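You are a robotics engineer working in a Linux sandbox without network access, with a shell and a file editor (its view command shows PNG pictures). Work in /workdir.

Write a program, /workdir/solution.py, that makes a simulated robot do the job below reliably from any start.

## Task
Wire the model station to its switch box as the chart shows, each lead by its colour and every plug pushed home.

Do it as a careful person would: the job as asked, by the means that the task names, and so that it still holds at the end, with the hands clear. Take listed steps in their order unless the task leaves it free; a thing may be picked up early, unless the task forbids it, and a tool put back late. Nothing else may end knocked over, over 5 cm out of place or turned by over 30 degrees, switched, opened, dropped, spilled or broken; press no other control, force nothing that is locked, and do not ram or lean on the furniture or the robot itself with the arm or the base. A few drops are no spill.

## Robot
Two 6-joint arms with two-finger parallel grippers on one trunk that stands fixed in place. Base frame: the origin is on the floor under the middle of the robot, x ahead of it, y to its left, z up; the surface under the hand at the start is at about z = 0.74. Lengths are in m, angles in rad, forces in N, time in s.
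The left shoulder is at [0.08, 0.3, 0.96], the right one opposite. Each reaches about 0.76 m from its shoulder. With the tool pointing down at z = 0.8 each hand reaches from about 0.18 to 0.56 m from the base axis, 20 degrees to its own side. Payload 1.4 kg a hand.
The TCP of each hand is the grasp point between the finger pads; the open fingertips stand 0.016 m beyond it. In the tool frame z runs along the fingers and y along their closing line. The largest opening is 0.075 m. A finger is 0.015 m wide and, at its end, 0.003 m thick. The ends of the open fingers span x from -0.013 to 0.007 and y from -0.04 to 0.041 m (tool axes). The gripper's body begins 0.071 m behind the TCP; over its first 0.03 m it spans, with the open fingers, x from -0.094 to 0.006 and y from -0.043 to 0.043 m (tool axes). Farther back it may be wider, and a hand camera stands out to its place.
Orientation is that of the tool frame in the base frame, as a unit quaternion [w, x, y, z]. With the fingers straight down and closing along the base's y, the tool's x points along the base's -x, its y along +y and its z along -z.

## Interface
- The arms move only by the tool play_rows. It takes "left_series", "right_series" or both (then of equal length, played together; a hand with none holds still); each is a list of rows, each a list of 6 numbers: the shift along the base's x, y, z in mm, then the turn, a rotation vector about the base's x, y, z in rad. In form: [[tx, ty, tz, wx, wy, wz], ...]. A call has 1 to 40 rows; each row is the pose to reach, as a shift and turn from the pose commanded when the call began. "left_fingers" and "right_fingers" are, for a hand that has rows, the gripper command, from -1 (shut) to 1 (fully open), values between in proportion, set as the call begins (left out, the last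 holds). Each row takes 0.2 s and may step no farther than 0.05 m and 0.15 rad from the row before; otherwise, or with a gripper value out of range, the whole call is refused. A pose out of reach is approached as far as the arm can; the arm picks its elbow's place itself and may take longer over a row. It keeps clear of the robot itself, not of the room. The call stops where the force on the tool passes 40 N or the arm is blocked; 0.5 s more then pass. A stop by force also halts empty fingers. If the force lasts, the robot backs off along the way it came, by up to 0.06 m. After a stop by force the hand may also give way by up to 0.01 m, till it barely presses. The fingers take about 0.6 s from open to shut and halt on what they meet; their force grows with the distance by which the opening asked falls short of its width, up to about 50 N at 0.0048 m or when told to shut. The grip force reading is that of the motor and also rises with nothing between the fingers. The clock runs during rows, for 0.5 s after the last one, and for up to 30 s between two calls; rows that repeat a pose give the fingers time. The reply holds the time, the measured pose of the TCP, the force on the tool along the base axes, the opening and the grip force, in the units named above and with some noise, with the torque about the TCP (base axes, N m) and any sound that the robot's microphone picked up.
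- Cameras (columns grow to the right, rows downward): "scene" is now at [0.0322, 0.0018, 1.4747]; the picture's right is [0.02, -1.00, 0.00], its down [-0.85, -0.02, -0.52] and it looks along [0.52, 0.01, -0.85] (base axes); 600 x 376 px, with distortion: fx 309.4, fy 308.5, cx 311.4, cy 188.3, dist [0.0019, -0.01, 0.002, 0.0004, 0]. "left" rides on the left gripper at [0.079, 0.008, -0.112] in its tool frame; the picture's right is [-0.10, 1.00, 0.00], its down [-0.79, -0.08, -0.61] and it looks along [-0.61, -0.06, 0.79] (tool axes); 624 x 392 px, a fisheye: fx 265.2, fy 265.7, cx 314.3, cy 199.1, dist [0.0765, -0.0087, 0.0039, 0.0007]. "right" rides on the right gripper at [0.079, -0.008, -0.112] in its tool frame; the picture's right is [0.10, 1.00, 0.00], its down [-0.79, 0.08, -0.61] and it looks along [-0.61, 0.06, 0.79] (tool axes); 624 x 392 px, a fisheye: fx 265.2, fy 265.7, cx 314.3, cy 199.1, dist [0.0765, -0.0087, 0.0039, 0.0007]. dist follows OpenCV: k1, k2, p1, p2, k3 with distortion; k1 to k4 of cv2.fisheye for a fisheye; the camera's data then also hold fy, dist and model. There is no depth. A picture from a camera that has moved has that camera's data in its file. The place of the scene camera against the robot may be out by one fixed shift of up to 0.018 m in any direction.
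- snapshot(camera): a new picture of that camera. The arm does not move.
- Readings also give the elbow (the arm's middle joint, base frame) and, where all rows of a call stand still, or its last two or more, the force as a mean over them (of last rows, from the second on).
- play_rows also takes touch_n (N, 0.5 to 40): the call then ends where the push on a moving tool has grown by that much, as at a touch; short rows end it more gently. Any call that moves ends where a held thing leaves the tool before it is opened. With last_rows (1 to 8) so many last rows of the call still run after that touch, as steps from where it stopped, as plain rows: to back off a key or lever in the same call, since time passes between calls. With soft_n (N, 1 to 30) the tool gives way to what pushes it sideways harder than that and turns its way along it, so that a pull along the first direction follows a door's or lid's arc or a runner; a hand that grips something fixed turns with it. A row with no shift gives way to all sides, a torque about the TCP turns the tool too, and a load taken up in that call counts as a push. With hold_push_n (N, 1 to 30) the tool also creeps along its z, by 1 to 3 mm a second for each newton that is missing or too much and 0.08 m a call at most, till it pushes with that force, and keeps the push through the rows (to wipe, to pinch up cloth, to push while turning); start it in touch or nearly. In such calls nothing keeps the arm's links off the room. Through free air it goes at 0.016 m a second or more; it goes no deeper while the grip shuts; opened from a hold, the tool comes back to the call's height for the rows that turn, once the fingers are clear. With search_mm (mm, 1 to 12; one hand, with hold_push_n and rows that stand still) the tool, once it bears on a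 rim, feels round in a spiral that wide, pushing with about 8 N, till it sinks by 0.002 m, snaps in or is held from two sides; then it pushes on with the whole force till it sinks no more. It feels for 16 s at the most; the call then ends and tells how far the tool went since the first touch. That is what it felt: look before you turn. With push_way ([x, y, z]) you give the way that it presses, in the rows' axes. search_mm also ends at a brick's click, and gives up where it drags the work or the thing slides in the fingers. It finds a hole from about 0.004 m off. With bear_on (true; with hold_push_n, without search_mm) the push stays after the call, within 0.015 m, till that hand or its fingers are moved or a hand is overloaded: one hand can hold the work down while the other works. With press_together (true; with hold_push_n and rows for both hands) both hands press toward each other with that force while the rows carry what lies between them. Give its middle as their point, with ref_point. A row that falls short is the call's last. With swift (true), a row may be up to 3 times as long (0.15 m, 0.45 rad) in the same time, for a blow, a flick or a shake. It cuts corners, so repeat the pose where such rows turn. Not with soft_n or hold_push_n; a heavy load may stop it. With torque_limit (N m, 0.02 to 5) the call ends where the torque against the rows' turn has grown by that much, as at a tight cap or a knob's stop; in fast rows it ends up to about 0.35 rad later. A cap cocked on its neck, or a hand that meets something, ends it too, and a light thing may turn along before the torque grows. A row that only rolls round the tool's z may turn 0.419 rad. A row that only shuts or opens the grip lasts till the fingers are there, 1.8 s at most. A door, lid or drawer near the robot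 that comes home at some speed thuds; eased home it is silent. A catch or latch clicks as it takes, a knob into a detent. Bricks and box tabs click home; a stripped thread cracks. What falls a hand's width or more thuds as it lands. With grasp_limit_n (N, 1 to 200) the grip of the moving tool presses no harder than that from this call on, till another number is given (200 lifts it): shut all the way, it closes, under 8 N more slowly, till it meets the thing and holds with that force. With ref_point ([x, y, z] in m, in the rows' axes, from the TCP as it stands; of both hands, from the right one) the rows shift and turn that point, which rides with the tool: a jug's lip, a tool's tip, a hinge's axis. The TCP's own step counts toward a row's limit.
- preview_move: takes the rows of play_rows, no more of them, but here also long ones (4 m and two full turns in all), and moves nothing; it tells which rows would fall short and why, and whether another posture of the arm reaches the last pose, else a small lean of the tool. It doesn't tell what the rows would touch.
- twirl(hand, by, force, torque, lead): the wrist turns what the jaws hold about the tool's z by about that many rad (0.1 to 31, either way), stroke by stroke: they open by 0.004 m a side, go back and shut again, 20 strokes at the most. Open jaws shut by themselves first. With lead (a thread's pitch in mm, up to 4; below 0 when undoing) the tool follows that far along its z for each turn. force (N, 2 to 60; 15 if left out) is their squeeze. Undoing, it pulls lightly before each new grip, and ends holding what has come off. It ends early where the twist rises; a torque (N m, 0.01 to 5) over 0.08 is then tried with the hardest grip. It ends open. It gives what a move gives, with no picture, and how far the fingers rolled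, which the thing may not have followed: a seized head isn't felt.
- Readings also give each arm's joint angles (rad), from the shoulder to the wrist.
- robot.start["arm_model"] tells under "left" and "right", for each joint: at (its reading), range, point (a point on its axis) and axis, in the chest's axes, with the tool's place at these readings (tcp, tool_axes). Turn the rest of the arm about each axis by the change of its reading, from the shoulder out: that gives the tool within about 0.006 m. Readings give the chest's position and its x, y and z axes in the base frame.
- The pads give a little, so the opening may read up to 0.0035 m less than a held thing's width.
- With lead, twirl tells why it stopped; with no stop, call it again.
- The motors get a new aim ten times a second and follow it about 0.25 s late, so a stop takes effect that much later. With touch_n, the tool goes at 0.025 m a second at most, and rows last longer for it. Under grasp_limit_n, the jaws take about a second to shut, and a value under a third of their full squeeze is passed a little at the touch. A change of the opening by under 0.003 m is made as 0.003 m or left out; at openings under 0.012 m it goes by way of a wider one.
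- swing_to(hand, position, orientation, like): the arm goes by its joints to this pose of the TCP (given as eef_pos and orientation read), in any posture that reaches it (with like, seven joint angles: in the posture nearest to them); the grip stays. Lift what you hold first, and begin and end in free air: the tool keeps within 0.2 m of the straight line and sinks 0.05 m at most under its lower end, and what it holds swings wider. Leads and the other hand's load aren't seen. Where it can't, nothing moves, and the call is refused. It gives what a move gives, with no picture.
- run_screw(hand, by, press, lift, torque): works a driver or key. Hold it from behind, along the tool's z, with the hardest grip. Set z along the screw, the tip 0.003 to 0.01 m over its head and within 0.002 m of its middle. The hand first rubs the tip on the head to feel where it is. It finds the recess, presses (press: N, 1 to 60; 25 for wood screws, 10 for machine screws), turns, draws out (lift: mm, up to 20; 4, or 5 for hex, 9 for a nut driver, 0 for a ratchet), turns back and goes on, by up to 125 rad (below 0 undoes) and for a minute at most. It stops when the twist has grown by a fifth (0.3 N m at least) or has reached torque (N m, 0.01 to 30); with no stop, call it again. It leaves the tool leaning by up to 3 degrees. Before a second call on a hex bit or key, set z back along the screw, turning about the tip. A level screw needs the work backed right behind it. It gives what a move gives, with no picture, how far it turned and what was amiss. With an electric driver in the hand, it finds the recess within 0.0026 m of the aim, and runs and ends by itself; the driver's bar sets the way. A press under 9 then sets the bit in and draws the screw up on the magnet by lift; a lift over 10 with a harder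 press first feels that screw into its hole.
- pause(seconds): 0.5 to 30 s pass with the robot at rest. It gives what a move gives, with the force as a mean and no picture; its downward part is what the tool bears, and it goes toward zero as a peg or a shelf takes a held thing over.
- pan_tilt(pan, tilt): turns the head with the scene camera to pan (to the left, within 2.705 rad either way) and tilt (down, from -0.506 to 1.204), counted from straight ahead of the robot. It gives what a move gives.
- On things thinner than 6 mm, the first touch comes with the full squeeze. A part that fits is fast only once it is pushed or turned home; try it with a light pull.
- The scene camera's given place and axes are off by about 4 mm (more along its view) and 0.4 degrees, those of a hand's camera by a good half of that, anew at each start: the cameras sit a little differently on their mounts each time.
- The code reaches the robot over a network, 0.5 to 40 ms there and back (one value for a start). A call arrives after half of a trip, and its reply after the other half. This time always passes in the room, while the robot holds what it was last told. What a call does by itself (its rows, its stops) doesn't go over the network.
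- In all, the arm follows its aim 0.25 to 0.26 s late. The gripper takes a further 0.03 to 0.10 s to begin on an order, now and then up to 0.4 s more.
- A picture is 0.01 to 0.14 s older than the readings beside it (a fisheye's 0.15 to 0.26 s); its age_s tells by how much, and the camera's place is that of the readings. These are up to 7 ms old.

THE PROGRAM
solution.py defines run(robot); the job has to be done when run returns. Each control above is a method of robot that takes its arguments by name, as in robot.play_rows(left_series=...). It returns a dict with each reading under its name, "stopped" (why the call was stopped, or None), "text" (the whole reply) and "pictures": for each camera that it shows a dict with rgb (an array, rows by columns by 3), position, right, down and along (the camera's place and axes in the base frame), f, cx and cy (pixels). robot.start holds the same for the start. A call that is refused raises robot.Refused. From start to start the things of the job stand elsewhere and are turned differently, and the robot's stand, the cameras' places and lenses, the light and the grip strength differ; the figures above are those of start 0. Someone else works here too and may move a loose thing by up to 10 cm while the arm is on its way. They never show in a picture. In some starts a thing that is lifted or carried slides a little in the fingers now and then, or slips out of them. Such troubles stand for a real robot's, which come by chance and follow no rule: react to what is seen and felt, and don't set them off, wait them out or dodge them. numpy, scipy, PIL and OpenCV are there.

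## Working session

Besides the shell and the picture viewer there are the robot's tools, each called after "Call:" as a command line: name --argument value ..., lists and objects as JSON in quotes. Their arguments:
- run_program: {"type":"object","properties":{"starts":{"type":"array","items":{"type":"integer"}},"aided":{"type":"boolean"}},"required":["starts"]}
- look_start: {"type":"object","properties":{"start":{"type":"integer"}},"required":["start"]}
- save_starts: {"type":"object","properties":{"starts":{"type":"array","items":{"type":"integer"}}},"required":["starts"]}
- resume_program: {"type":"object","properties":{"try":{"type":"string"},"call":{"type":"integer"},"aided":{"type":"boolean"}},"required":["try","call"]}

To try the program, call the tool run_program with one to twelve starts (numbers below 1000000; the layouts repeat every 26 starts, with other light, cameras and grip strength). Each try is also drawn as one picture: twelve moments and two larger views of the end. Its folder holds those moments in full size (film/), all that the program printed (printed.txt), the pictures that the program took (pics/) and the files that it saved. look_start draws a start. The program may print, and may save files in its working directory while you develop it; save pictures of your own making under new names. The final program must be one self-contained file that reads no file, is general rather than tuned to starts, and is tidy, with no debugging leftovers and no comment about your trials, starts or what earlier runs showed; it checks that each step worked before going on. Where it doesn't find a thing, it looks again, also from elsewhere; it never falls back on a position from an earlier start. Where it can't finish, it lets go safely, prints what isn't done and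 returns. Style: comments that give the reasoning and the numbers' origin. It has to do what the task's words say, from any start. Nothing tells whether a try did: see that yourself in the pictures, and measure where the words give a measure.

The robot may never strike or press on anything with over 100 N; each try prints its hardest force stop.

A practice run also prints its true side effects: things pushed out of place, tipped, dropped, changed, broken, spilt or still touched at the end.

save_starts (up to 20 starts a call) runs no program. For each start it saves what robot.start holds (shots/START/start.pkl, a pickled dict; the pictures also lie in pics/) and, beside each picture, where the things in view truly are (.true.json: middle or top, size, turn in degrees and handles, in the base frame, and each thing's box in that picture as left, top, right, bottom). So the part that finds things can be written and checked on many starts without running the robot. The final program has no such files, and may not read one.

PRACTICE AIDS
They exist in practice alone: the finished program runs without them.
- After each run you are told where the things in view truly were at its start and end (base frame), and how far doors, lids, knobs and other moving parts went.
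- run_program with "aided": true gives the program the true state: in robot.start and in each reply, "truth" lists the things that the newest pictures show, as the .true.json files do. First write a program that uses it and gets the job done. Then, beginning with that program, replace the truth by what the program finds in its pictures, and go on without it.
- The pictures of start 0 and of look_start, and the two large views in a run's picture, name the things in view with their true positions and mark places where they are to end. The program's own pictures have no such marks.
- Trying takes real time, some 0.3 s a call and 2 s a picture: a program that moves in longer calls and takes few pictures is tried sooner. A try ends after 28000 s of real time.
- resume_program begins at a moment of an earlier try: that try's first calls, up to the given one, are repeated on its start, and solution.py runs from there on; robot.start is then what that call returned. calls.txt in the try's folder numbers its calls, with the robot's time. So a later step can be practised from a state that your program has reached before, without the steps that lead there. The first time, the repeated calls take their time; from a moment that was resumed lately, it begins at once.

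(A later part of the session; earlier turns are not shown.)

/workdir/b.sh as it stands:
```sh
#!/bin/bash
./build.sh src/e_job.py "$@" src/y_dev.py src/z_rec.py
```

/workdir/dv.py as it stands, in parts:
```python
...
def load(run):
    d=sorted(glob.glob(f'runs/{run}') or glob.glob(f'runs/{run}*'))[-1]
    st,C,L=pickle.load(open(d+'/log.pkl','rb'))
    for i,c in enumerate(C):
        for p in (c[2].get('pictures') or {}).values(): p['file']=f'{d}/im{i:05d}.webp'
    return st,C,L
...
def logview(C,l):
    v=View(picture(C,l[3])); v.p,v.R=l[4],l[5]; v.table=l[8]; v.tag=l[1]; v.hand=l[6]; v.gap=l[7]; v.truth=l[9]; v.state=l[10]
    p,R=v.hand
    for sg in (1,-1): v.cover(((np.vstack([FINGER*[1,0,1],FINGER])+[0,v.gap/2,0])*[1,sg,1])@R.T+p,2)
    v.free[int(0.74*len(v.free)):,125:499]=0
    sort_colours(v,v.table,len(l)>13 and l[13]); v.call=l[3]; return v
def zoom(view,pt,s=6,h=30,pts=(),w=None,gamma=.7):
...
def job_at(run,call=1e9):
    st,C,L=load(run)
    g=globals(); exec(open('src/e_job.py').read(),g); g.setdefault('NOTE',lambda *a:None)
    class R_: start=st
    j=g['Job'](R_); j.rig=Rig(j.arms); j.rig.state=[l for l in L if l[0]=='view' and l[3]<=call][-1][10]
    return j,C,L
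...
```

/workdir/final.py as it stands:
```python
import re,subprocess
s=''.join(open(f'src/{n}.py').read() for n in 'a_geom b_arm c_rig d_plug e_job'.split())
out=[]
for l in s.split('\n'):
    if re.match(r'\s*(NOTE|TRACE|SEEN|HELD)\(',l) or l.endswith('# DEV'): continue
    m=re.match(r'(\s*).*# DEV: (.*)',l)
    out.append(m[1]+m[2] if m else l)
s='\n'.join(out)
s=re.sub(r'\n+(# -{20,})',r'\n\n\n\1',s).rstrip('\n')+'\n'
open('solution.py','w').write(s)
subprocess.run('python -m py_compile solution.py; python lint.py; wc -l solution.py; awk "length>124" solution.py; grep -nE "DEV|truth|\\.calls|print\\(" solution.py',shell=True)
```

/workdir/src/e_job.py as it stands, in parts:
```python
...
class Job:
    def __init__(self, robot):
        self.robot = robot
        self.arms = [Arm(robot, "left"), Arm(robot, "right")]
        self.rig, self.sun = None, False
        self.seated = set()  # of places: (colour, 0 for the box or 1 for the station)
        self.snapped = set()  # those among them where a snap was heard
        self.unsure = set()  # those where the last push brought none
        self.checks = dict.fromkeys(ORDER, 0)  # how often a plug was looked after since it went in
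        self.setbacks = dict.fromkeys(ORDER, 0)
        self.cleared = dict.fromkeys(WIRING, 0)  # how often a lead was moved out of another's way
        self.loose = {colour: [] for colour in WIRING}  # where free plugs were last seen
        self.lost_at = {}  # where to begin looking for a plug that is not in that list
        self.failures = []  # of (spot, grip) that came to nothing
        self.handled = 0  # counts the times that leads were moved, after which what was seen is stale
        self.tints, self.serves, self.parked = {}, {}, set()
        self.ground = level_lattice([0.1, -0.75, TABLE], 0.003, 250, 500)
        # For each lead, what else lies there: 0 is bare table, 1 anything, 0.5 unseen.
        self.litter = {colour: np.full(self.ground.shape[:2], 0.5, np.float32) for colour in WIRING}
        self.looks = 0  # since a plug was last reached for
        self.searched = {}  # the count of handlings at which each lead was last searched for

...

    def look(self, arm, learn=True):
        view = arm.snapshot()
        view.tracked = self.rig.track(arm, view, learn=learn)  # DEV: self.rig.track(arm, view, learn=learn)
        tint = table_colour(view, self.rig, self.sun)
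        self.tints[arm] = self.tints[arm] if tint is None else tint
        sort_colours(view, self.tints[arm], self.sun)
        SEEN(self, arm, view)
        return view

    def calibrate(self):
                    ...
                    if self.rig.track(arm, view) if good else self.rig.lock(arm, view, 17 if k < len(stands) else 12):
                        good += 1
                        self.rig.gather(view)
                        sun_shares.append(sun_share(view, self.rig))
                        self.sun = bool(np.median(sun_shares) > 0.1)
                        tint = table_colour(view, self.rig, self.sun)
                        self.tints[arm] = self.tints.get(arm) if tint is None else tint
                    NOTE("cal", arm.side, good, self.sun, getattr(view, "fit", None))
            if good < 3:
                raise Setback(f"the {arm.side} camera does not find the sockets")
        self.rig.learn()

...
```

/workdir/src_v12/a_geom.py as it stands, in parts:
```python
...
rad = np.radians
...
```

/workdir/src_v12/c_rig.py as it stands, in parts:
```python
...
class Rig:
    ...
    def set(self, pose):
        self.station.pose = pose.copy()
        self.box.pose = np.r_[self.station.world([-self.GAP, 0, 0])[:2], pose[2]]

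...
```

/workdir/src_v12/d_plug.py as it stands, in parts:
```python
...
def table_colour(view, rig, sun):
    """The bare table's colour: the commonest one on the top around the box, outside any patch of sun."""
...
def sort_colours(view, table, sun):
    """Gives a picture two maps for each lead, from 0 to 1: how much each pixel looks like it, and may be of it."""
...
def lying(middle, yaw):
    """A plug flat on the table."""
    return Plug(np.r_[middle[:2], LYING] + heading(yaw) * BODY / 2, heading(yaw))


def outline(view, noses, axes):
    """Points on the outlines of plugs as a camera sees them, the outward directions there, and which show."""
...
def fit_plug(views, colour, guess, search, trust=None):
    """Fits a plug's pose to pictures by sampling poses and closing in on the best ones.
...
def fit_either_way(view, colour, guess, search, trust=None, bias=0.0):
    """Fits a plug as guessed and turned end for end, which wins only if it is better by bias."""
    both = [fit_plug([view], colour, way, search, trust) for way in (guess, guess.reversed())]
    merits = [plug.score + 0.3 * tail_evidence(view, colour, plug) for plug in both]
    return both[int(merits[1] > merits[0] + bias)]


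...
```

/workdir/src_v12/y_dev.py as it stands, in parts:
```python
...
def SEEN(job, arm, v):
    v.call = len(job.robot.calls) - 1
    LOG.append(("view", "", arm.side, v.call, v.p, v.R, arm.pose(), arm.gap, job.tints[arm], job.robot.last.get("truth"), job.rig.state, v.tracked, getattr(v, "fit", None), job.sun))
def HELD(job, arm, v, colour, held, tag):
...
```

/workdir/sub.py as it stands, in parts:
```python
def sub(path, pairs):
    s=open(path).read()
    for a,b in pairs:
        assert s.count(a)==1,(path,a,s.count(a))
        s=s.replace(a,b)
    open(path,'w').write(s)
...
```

View /workdir/v/a.png

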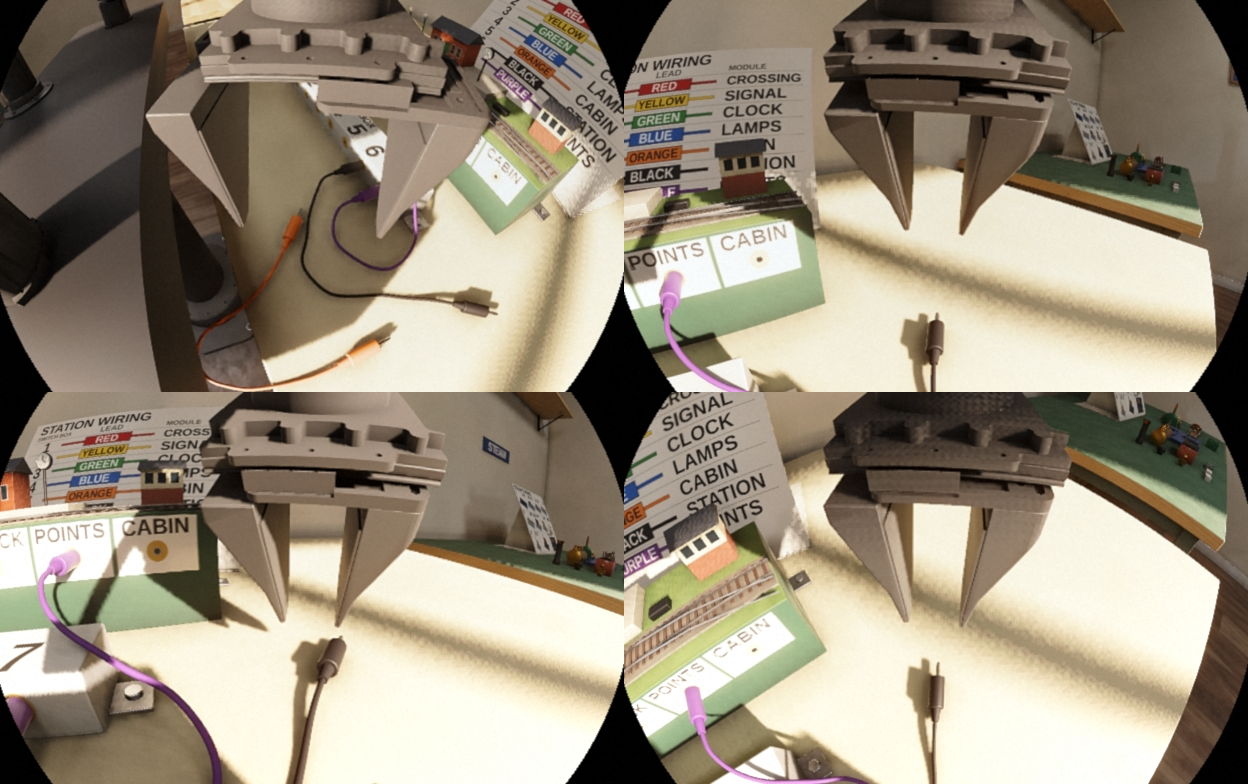

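```bash
cd /workdir && cat > t140.py <<'E'
from dv import *
st,C,L=load('037_start200')
ims=[];V={}
for call in (372,374,412,414,432,434,469,471):
    l=list([l for l in L if l[0]=='view' and l[3]==call][0])
    l[8]=np.median([m[8] for m in L if m[0]=='view' and m[3]<=call and m[2]==l[2]],0)
    v=V[call]=logview(C,l)
    pt=np.array([0.386,-0.435,0.746])
    g=lying(np.array([0.38,-0.44]),rad(-47))
    if call in (372,412,432,469):
        pl=fit_either_way(v,'black',g,(0.006, 0.005, 1e-4, 0.1, 1e-3), (0.03, 0.03, 1e-4, 0.5, 1e-3),bias=.1)
    else:
        pl=fit_plug([V[call-2],v],'black',pl,(0.004, 0.001, 0.004, 0.04, 0.15),(0.03, 0.02, 0.008, 0.3, 0.25))
    print(call,l[8],pl.middle,np.degrees([pl.yaw,pl.pitch]),pl.score)
    h=60;s=2
    a=zoom(v,pt,s=s,h=h,gamma=1,pts=outline(v,pl.nose[None],pl.axis[None])[0][0])
    rgb=v.rgb
    v.rgb=np.dstack([v.maps['black'],v.maybe['black'],v.maybe['black']])*255
    b=zoom(v,pt,s=s,h=h,gamma=1)
    ims.append(np.vstack([a,b]))
cv2.imwrite('v/a.png',np.vstack([np.hstack(ims[:4]),np.hstack(ims[4:])]))
E
python t140.py
cat > t142.py <<'E'
from dv import *
import glob
for d in sorted(glob.glob('runs/037_*')+glob.glob('runs/023_*')):
    try: st,C,L=load(d[5:])
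    except Exception as e: continue
    out=[]
    for side in ('left','right'):
        T=np.array([l[8] for l in L if l[0]=='view' and l[2]==side])
        m=np.median(T,0); e=np.log(T/m)
        ch=np.ptp(e,axis=1)
        out.append(f"{m.round()} bright {np.percentile(e.mean(1),[0,5,95,100]).round(2)} chroma {np.percentile(ch,[50,90,97,100]).round(3)}")
    print(d[5:],*out)
E
python t142.py
```

```text
372 [142.46   124.6152  94.0796] [ 0.3804 -0.4401  0.746 ] [-47.062    0.0062] 0.7822862267494202
374 [142.6699 124.9375  94.4062] [ 0.3805 -0.4403  0.7458] [-45.9083   6.4552] 0.7183111906051636
412 [142.1699 124.251   93.6968] [ 0.3759 -0.4444  0.746 ] [-49.3407  -0.0021] 0.8712300658226013
414 [142.25   124.293   93.7529] [ 0.3733 -0.442   0.7477] [-47.9945   4.6994] 0.706928551197052
432 [142.25   124.5078  93.7529] [ 0.3755 -0.4438  0.746 ] [-50.1622   0.0014] 0.86860591173172
434 [142.46   124.7227  94.0796] [ 0.374  -0.4423  0.7478] [-47.9211   5.7193] 0.7037234902381897
469 [141.8389 124.4004  93.7417] [ 0.3762 -0.4435  0.746 ] [-44.0914   0.0007] 0.6277021169662476
471 [142.0898 124.5078  93.7529] [ 0.3768 -0.4443  0.7424] [-45.0124 -12.8712] 0.6029529422521591
023_start131 [162. 147. 119.] bright [-0.29 -0.24  0.13  0.18] chroma [0.019 0.068 0.092 0.098] [176. 148. 118.] bright [-0.13 -0.11  0.09  0.11] chroma [0.013 0.033 0.049 0.055]
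023_start132 [156. 139. 106.] bright [-0.12 -0.1   0.11  0.16] chroma [0.009 0.03  0.04  0.063] [144. 127. 100.] bright [-0.17 -0.13  0.08  0.11] chroma [0.024 0.07  0.077 0.096]
023_start134 [164. 147. 118.] bright [-0.11 -0.08  0.11  0.13] chroma [0.01  0.024 0.033 0.068] [147. 140. 112.] bright [-0.18 -0.14  0.12  0.17] chroma [0.023 0.035 0.048 0.051]
023_start137 [166. 147. 117.] bright [-0.27 -0.13  0.11  0.15] chroma [0.014 0.037 0.052 0.069] [159. 141. 111.] bright [-0.09 -0.07  0.07  0.1 ] chroma [0.012 0.036 0.048 0.049]
023_start139 [180. 156. 122.] bright [-0.19 -0.11  0.08  0.13] chroma [0.011 0.036 0.058 0.064] [153. 135. 105.] bright [-0.13 -0.1   0.06  0.1 ] chroma [0.007 0.021 0.038 0.045]
023_start141 [146. 131. 102.] bright [-0.15 -0.12  0.07  0.11] chroma [0.011 0.036 0.044 0.056] [163. 141. 108.] bright [-0.21 -0.12  0.08  0.11] chroma [0.014 0.044 0.058 0.066]
023_start142 [158. 139. 112.] bright [-0.18 -0.1   0.15  0.17] chroma [0.011 0.031 0.055 0.074] [160. 140. 112.] bright [-0.23 -0.16  0.11  0.16] chroma [0.02  0.051 0.061 0.103]
023_start143 [153. 131.  97.] bright [-0.55 -0.11  0.09  0.12] chroma [0.011 0.023 0.043 0.183] [145. 130.  99.] bright [-0.1  -0.09  0.1   0.16] chroma [0.021 0.054 0.059 0.071]
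023_start144 [217. 193. 157.] bright [-0.24 -0.19  0.12  0.14] chroma [0.021 0.05  0.076 0.094] [198. 176. 142.] bright [-0.19 -0.07  0.1   0.11] chroma [0.014 0.034 0.051 0.056]
023_start145 [184. 172. 143.] bright [-0.26 -0.18  0.11  0.16] chroma [0.019 0.029 0.032 0.037] [196. 174. 144.] bright [-0.11 -0.1   0.08  0.09] chroma [0.013 0.03  0.039 0.042]
023_start148 [170. 147. 120.] bright [-0.16 -0.12  0.09  0.2 ] chroma [0.011 0.034 0.037 0.043] [190. 165. 130.] bright [-0.12 -0.09  0.09  0.2 ] chroma [0.016 0.05  0.111 0.135]
023_start151 [152. 139. 111.] bright [-0.23 -0.11  0.1   0.19] chroma [0.007 0.027 0.048 0.093] [133. 120.  92.] bright [-0.13 -0.09  0.11  0.16] chroma [0.018 0.046 0.062 0.071]
037_start1009 [134. 114.  87.] bright [-0.31 -0.17  0.09  0.11] chroma [0.02  0.048 0.062 0.385] [128. 111.  86.] bright [-0.33 -0.16  0.09  0.14] chroma [0.019 0.048 0.066 0.08 ]
037_start1033 [201. 185. 148.] bright [-0.3  -0.17  0.08  0.11] chroma [0.011 0.049 0.075 0.151] [212. 195. 157.] bright [-0.12 -0.09  0.08  0.12] chroma [0.01  0.033 0.045 0.059]
037_start1044 [151. 122.  91.] bright [-0.58 -0.32  0.21  0.25] chroma [0.039 0.094 0.219 0.389] [140. 115.  81.] bright [-0.37 -0.13  0.1   0.12] chroma [0.022 0.055 0.085 0.088]
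037_start199 [143. 125.  92.] bright [-0.15 -0.12  0.12  0.15] chroma [0.015 0.038 0.047 0.069] [154. 135. 103.] bright [-0.23 -0.21  0.12  0.13] chroma [0.023 0.099 0.111 0.118]
037_start200 [128. 105.  77.] bright [-0.15 -0.13  0.15  0.19] chroma [0.021 0.037 0.039 0.044] [141. 123.  93.] bright [-0.34 -0.16  0.29  0.41] chroma [0.021 0.177 0.253 0.276]
```

View /workdir/v/a.png

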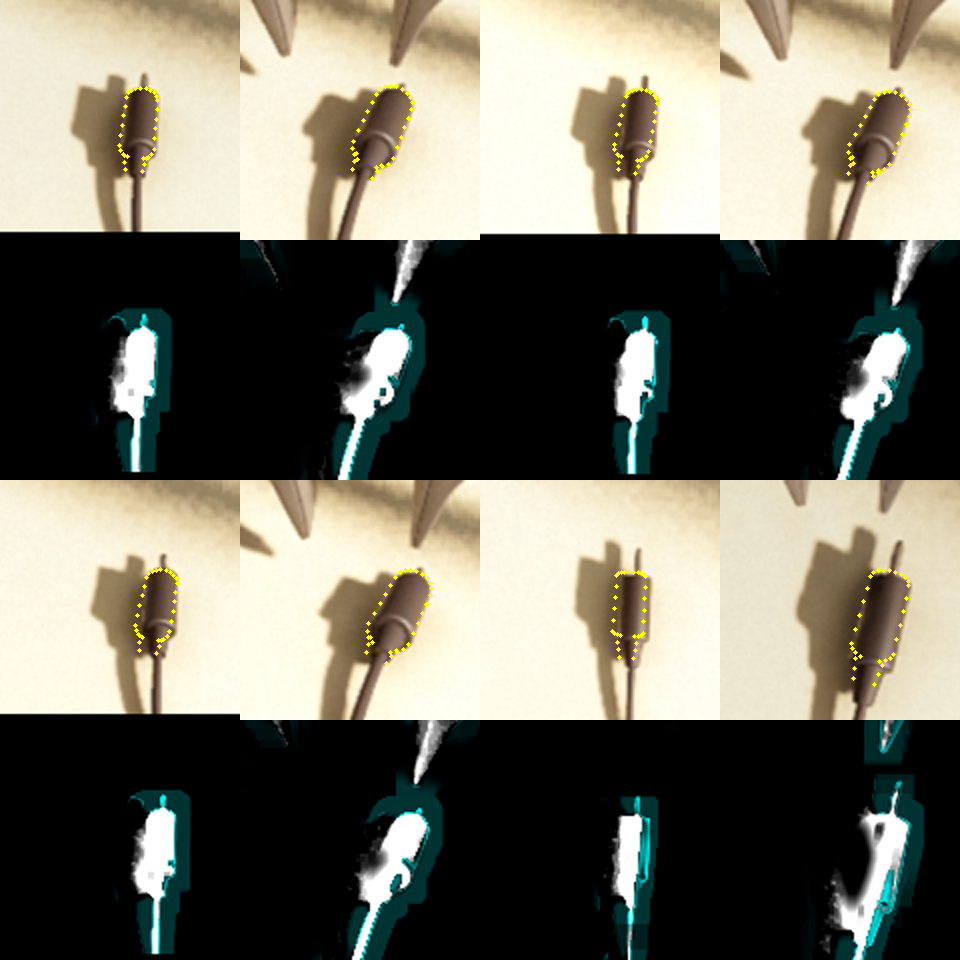

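```bash
cd /workdir && python - <<'E'
from sub import sub
sub('src/e_job.py',[('''        self.tints, self.serves, self.parked = {}, {}, set()
''','''        self.tints = {arm: [] for arm in self.arms}  # the table's colour in each picture so far
        self.serves, self.parked = {}, set()
'''),
('''        tint = table_colour(view, self.rig, self.sun)
        self.tints[arm] = self.tints[arm] if tint is None else tint
        sort_colours(view, self.tints[arm], self.sun)
''','''        tint, usual = self.note_tint(arm, view), np.median(self.tints[arm], 0)
        # The table's hue varies by a few percent with the view. Beyond that, something else was taken for it, as is
        # apt to happen where all of the table in sight lies in the sun.
        odd = tint is None or np.ptp(np.log(tint / usual)) > (0.06 if self.sun else 0.15)
        view.tint = usual if odd else tint  # DEV
        sort_colours(view, usual if odd else tint, self.sun)
'''),
('''    def look(self, arm, learn=True):
''','''    def note_tint(self, arm, view):
        tint = table_colour(view, self.rig, self.sun)
        if tint is not None:
            self.tints[arm].append(tint)
        return tint

    def look(self, arm, learn=True):
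'''),
('''                        tint = table_colour(view, self.rig, self.sun)
                        self.tints[arm] = self.tints.get(arm) if tint is None else tint
''','''                        self.note_tint(arm, view)
'''),
('''            if good < 3:
''','''            if good < 3 or not self.tints[arm]:
''')])
sub('src/y_dev.py',[('job.tints[arm]','v.tint')])
E
grep -n "tints" src/*.py; awk '$1>=570 && $1<=660 || /^!(6)/ || /^STOP/' runs/037_start199/dev.txt | grep -vE 'spot (red|black|green|blue|orange|purple)' | cut -c1-260; grep STOP runs/037_start1033/dev.txt runs/037_start200/dev.txt | cut -c1-300
```

```text
src/d_plug.py:60:    # A camera smears colour more than brightness, which tints a black edge brown; blurring both alike undoes that.
src/e_job.py:165:        self.tints = {arm: [] for arm in self.arms}  # the table's colour in each picture so far
src/e_job.py:297:            self.tints[arm].append(tint)
src/e_job.py:303:        tint, usual = self.note_tint(arm, view), np.median(self.tints[arm], 0)
src/e_job.py:346:            if good < 3 or not self.tints[arm]:
src/x4.py:11:            if self.tints.get(arm) is None: self.tints[arm] = np.array([170., 150, 110])
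STOP 393 ['stopped in row 2 (left hand): the force on the tool passed its limit at 40 N (the readings are from after the stop); the commanded pose is now the measured one']
579 poke [-0.0000 -0.0000] [0.5965 -0.4927 0.9417] [4.1 -1.5 0.1] [8.6 -1.6 -0.6] 1.049 [-11.0 4.1 1.7]
580 push 11 21 [9.6 -2.0 -0.8] [-14.9 0.7 0.9]  
581 push 14 21 [9.8 -2.2 -0.8] [-17.0 2.1 -0.6]  
582 push 14 21 [13.7 -2.2 -2.0] [-11.6 -1.1 1.0] : snap rock
584 eased [13.3 -2.6 -1.7] 0.0109 : snap 10
588 spot yellow (([0.3554 0.1318 0.7460] 10 0.55 9 6.5) ([0.3556 0.1315 0.7460] 8 0.63 9 6.3))
588 options ((yellow 6.8))
588 grip (yellow 1) yellow left body 0.008 [35.0 0.0 0.0] True [0.3556 0.1315 0.7460] 8 (6 6 12 12 0 0 99 99) 
590 hover [0.3542 0.1321 0.7460] [0.9788 0.2047 -0.0003] 0.5738
592 plug [0.3562 0.1322 0.7436] [12.0 2.8] -2.922 0.5688 
599 down [0.5 0.5 2.4] [-3.2 0.5 10.0]
601 held [-0.0092 0.0000 0.0219] [-0.8154 0.0000 0.5790] 0.0112
!609 yellow1: the cord is caught
609 bed (yellow 1) ([0.5069 0.2160 0.7460] 0) 0.8331
!613 yellow1: the cord is caught
618 spot yellow (([0.4124 0.1171 0.7460] -11 0.89 10 5.6))
618 options ((yellow 5.1))
618 grip (yellow 1) yellow left body 0.0045 [35.0 0.0 0.0] True [0.4124 0.1171 0.7460] -11 (6 5 12 12 7 6 7 99) 
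620 hover [0.4088 0.1181 0.7460] [0.9823 -0.1872 -0.0001] 0.5442
622 plug [0.4118 0.1173 0.7448] [-10.3 2.4] -1.69 0.7049 
629 down [-1.1 0.7 2.2] [-4.2 1.7 9.1]
631 held [-0.0107 0.0000 0.0220] [-0.8227 -0.0000 0.5685] 0.0109
645 touch [0.8 -14.5 -0.9] [-5.6 -1.0 0.8]
646 nose [-0.0107 0.0000 0.0220] [-0.0104 0.0003 0.0212] 0 True 
659 poke [-0.0000 -0.0000] [0.3097 -0.2293 -0.2361] [3.9 -0.3 0.0] [8.3 -0.4 -0.2] 0.1102 [-6.6 -0.4 -0.9]
660 push 11 18 [9.9 -0.7 -0.2] [-11.3 0.8 -0.3]  
STOP 782 ['stopped in row 2 (left hand): the force on the tool passed its limit at 40 N (the readings are from after the stop); the commanded pose is now the measured one']
runs/037_start1033/dev.txt:STOP 292 ['stopped in row 3 (right hand): the force on the tool passed its limit at 40 N (the readings are from after the stop); the commanded pose is now the measured one']
runs/037_start200/dev.txt:STOP 503 ["right hand out of reach, approached as far as the arm can: row 2 (row 2: the arm would meet the robot's body; short by 0.009 m and 0.0 rad)"]
runs/037_start200/dev.txt:STOP 1494 ["right hand out of reach, approached as far as the arm can: row 11 (row 11: the arm would meet the robot's body; short by 0.005 m and 0.017 rad)"]
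```

```bash
cd /workdir && for a in "199 385 397" "199 770 790" "1033 284 296"; do set -- $a; awk -v a=$2 -v b=$3 '$1>=a && $1<=b' runs/037_start$1/dev.txt | grep -v spot | cut -c1-200; echo; done; cat > t143.py <<'E'
from dv import *
for run,call in (('037_start199',393),('037_start199',782),('037_start1033',292)):
    st,C,L=load(run)
    for i in range(call-4,call+2):
        n,k,r=C[i]
        if n=='play_rows':
            s='left' if 'left_series' in k else 'right'
            print(i+1,n,len(k[s+'_series']),np.round(k[s+'_series'][-1],2),k.get(s+'_fingers'),r[s+'_eef_pos'],r[s+'_force'],r[s+'_finger_gap'],r['stopped'])
    print()
E
python t143.py
```

```text
385 plug [0.3240 0.2376 0.7445] [-84.1 1.7] -1.894 0.8262 
392 down [-1.4 -0.5 1.0] [-0.1 0.8 7.6]
395 held [-0.0106 0.0000 0.0213] [-0.8189 0.0000 0.5740] 0.0109
395 bed (red 1) ([0.3285 0.3085 0.7460] 65.93) 0.1475

770 eased [13.8 -0.7 -0.6] 0.0106 : snap 1.1
776 push 11 20 [14.0 -0.5 -1.0] [-22.1 12.7 -0.5]  
777 push 14 20 [14.3 -0.7 -0.7] [-15.5 2.5 -0.2]  
778 push 14 20 [14.2 -0.6 -0.5] [-10.2 -3.0 -0.3]  rock
779 push 17 20 [14.1 -0.9 -0.9] [-17.5 1.0 0.4]  
780 push 17 20 [14.4 -1.0 -0.9] [-18.4 2.0 0.2]  rock
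781 push 20 20 [14.3 -1.6 -1.0] [-21.4 1.2 -0.2]  
789 inspect green 1 [0.0 2.0] 0.529 True
789 options ((blue 1.4) (blue 2.8))

284 plug [0.3808 -0.3147 0.7466] [-28.8 4.7] -0.3905 0.6606 
291 down [-0.8979 0.1254 0.3246] [-1.3 -0.2 6.0]
294 held [-0.0083 0.0000 0.0222] [-0.7620 0.0000 0.6476] 0.0106

390 play_rows 2 [ 0.15  0.81 -4.56  0.    0.   -0.  ] None [0.3139, 0.2447, 0.7576] [1.7, 1.7, -1.5] 0.0287 None
391 play_rows 2 [ 2.45  0.82 -3.45  0.   -0.01  0.  ] None [0.3161, 0.2456, 0.7556] [0.3, 1.4, 2.5] 0.0284 None
392 play_rows 3 [-4.    3.42 -4.99  0.02  0.01  0.  ] None [0.3159, 0.2455, 0.7553] [-0.1, 0.8, 7.6] 0.0284 None
393 play_rows 6 [0. 0. 0. 0. 0. 0.] -1.0 [0.3177, 0.2463, 0.7558] [0.9, -0.4, 0.1] 0.0106 stopped in row 2 (left hand): the force on the tool passed its limit at 40 N (the readings are from after the stop); the commanded pose is now the measured one
394 play_rows 6 [0. 0. 0. 0. 0. 0.] -1.0 [0.3176, 0.2463, 0.7558] [0.1, 0.2, 0.4] 0.0106 None
395 play_rows 5 [-2.12 21.23 25.73 -0.   -0.    0.  ] None [0.3133, 0.2661, 0.7792] [-3.9, -2.2, -0.2] 0.0109 None

779 play_rows 6 [18.03  8.07 15.53 -0.02 -0.07  0.05] None [0.5151, -0.1019, 0.805] [-17.5, 1.0, 0.4] 0.0112 None
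780 play_rows 20 [ 0. -0. -0.  0.  0.  0.] None [0.5154, -0.1019, 0.8048] [-18.4, 2.0, 0.2] 0.0109 None
781 play_rows 6 [17.04  9.16 16.19 -0.02 -0.06  0.05] None [0.5167, -0.1018, 0.8051] [-21.4, 1.2, -0.2] 0.0109 None
782 play_rows 20 [-0.  0. -0.  0.  0.  0.] None [0.5093, -0.1032, 0.8053] [3.5, -4.7, 0.4] 0.0109 stopped in row 2 (left hand): the force on the tool passed its limit at 40 N (the readings are from after the stop); the commanded pose is now the measured one
783 play_rows 2 [0. 0. 0. 0. 0. 0.] None [0.5083, -0.1042, 0.8049] [-0.1, -0.7, -0.6] 0.0109 None
784 play_rows 6 [0. 0. 0. 0. 0. 0.] -0.41333333333333333 [0.512, -0.1025, 0.8055] [-1.0, 0.7, -0.1] 0.0218 None

289 play_rows 2 [-0.27 -0.02 -5.45  0.    0.    0.  ] None [0.3855, -0.2937, 0.7655] [0.2, 0.6, 0.7] 0.0276 None
290 play_rows 2 [ 0.22  0.11 -3.19  0.    0.    0.  ] None [0.3851, -0.2946, 0.7636] [-2.1, 0.0, 4.0] 0.0274 None
291 play_rows 4 [-11.99   1.41  -9.56   0.01   0.05   0.01] None [0.3846, -0.2934, 0.7627] [-1.3, -0.2, 6.0] 0.0274 None
292 play_rows 6 [0. 0. 0. 0. 0. 0.] -1.0 [0.387, -0.293, 0.7648] [0.2, -0.5, -0.6] 0.0106 stopped in row 3 (right hand): the force on the tool passed its limit at 40 N (the readings are from after the stop); the commanded pose is now the measured one
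293 play_rows 6 [0. 0. 0. 0. 0. 0.] -1.0 [0.3869, -0.293, 0.7647] [0.0, 0.4, 0.7] 0.0106 None
294 play_rows 5 [-19.66  10.47  24.94   0.     0.    -0.  ] None [0.366, -0.2825, 0.7872] [1.2, 0.3, -1.7] 0.0106 None
```

```bash
cd /workdir && python final.py | tail -3; awk 'length>120' solution.py; cp solution.py final_v13.py; rm -rf src_v13; cp -r src src_v13; sed -n '/def note_tint/,/def calibrate/p' solution.py
```

```text
2077 solution.py
1951:        print(f"{describe(place)}: {setback}" if place else setback)
2073:        print("Not done: " + "; ".join(missing) if missing else "All plugs are home.")
    def note_tint(self, arm, view):
        tint = table_colour(view, self.rig, self.sun)
        if tint is not None:
            self.tints[arm].append(tint)
        return tint

    def look(self, arm, learn=True):
        view = arm.snapshot()
        self.rig.track(arm, view, learn=learn)
        tint, usual = self.note_tint(arm, view), np.median(self.tints[arm], 0)
        # The table's hue varies by a few percent with the view. Beyond that, something else was taken for it, as is
        # apt to happen where all of the table in sight lies in the sun.
        odd = tint is None or np.ptp(np.log(tint / usual)) > (0.06 if self.sun else 0.15)
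        sort_colours(view, usual if odd else tint, self.sun)
        return view

    def calibrate(self):
```

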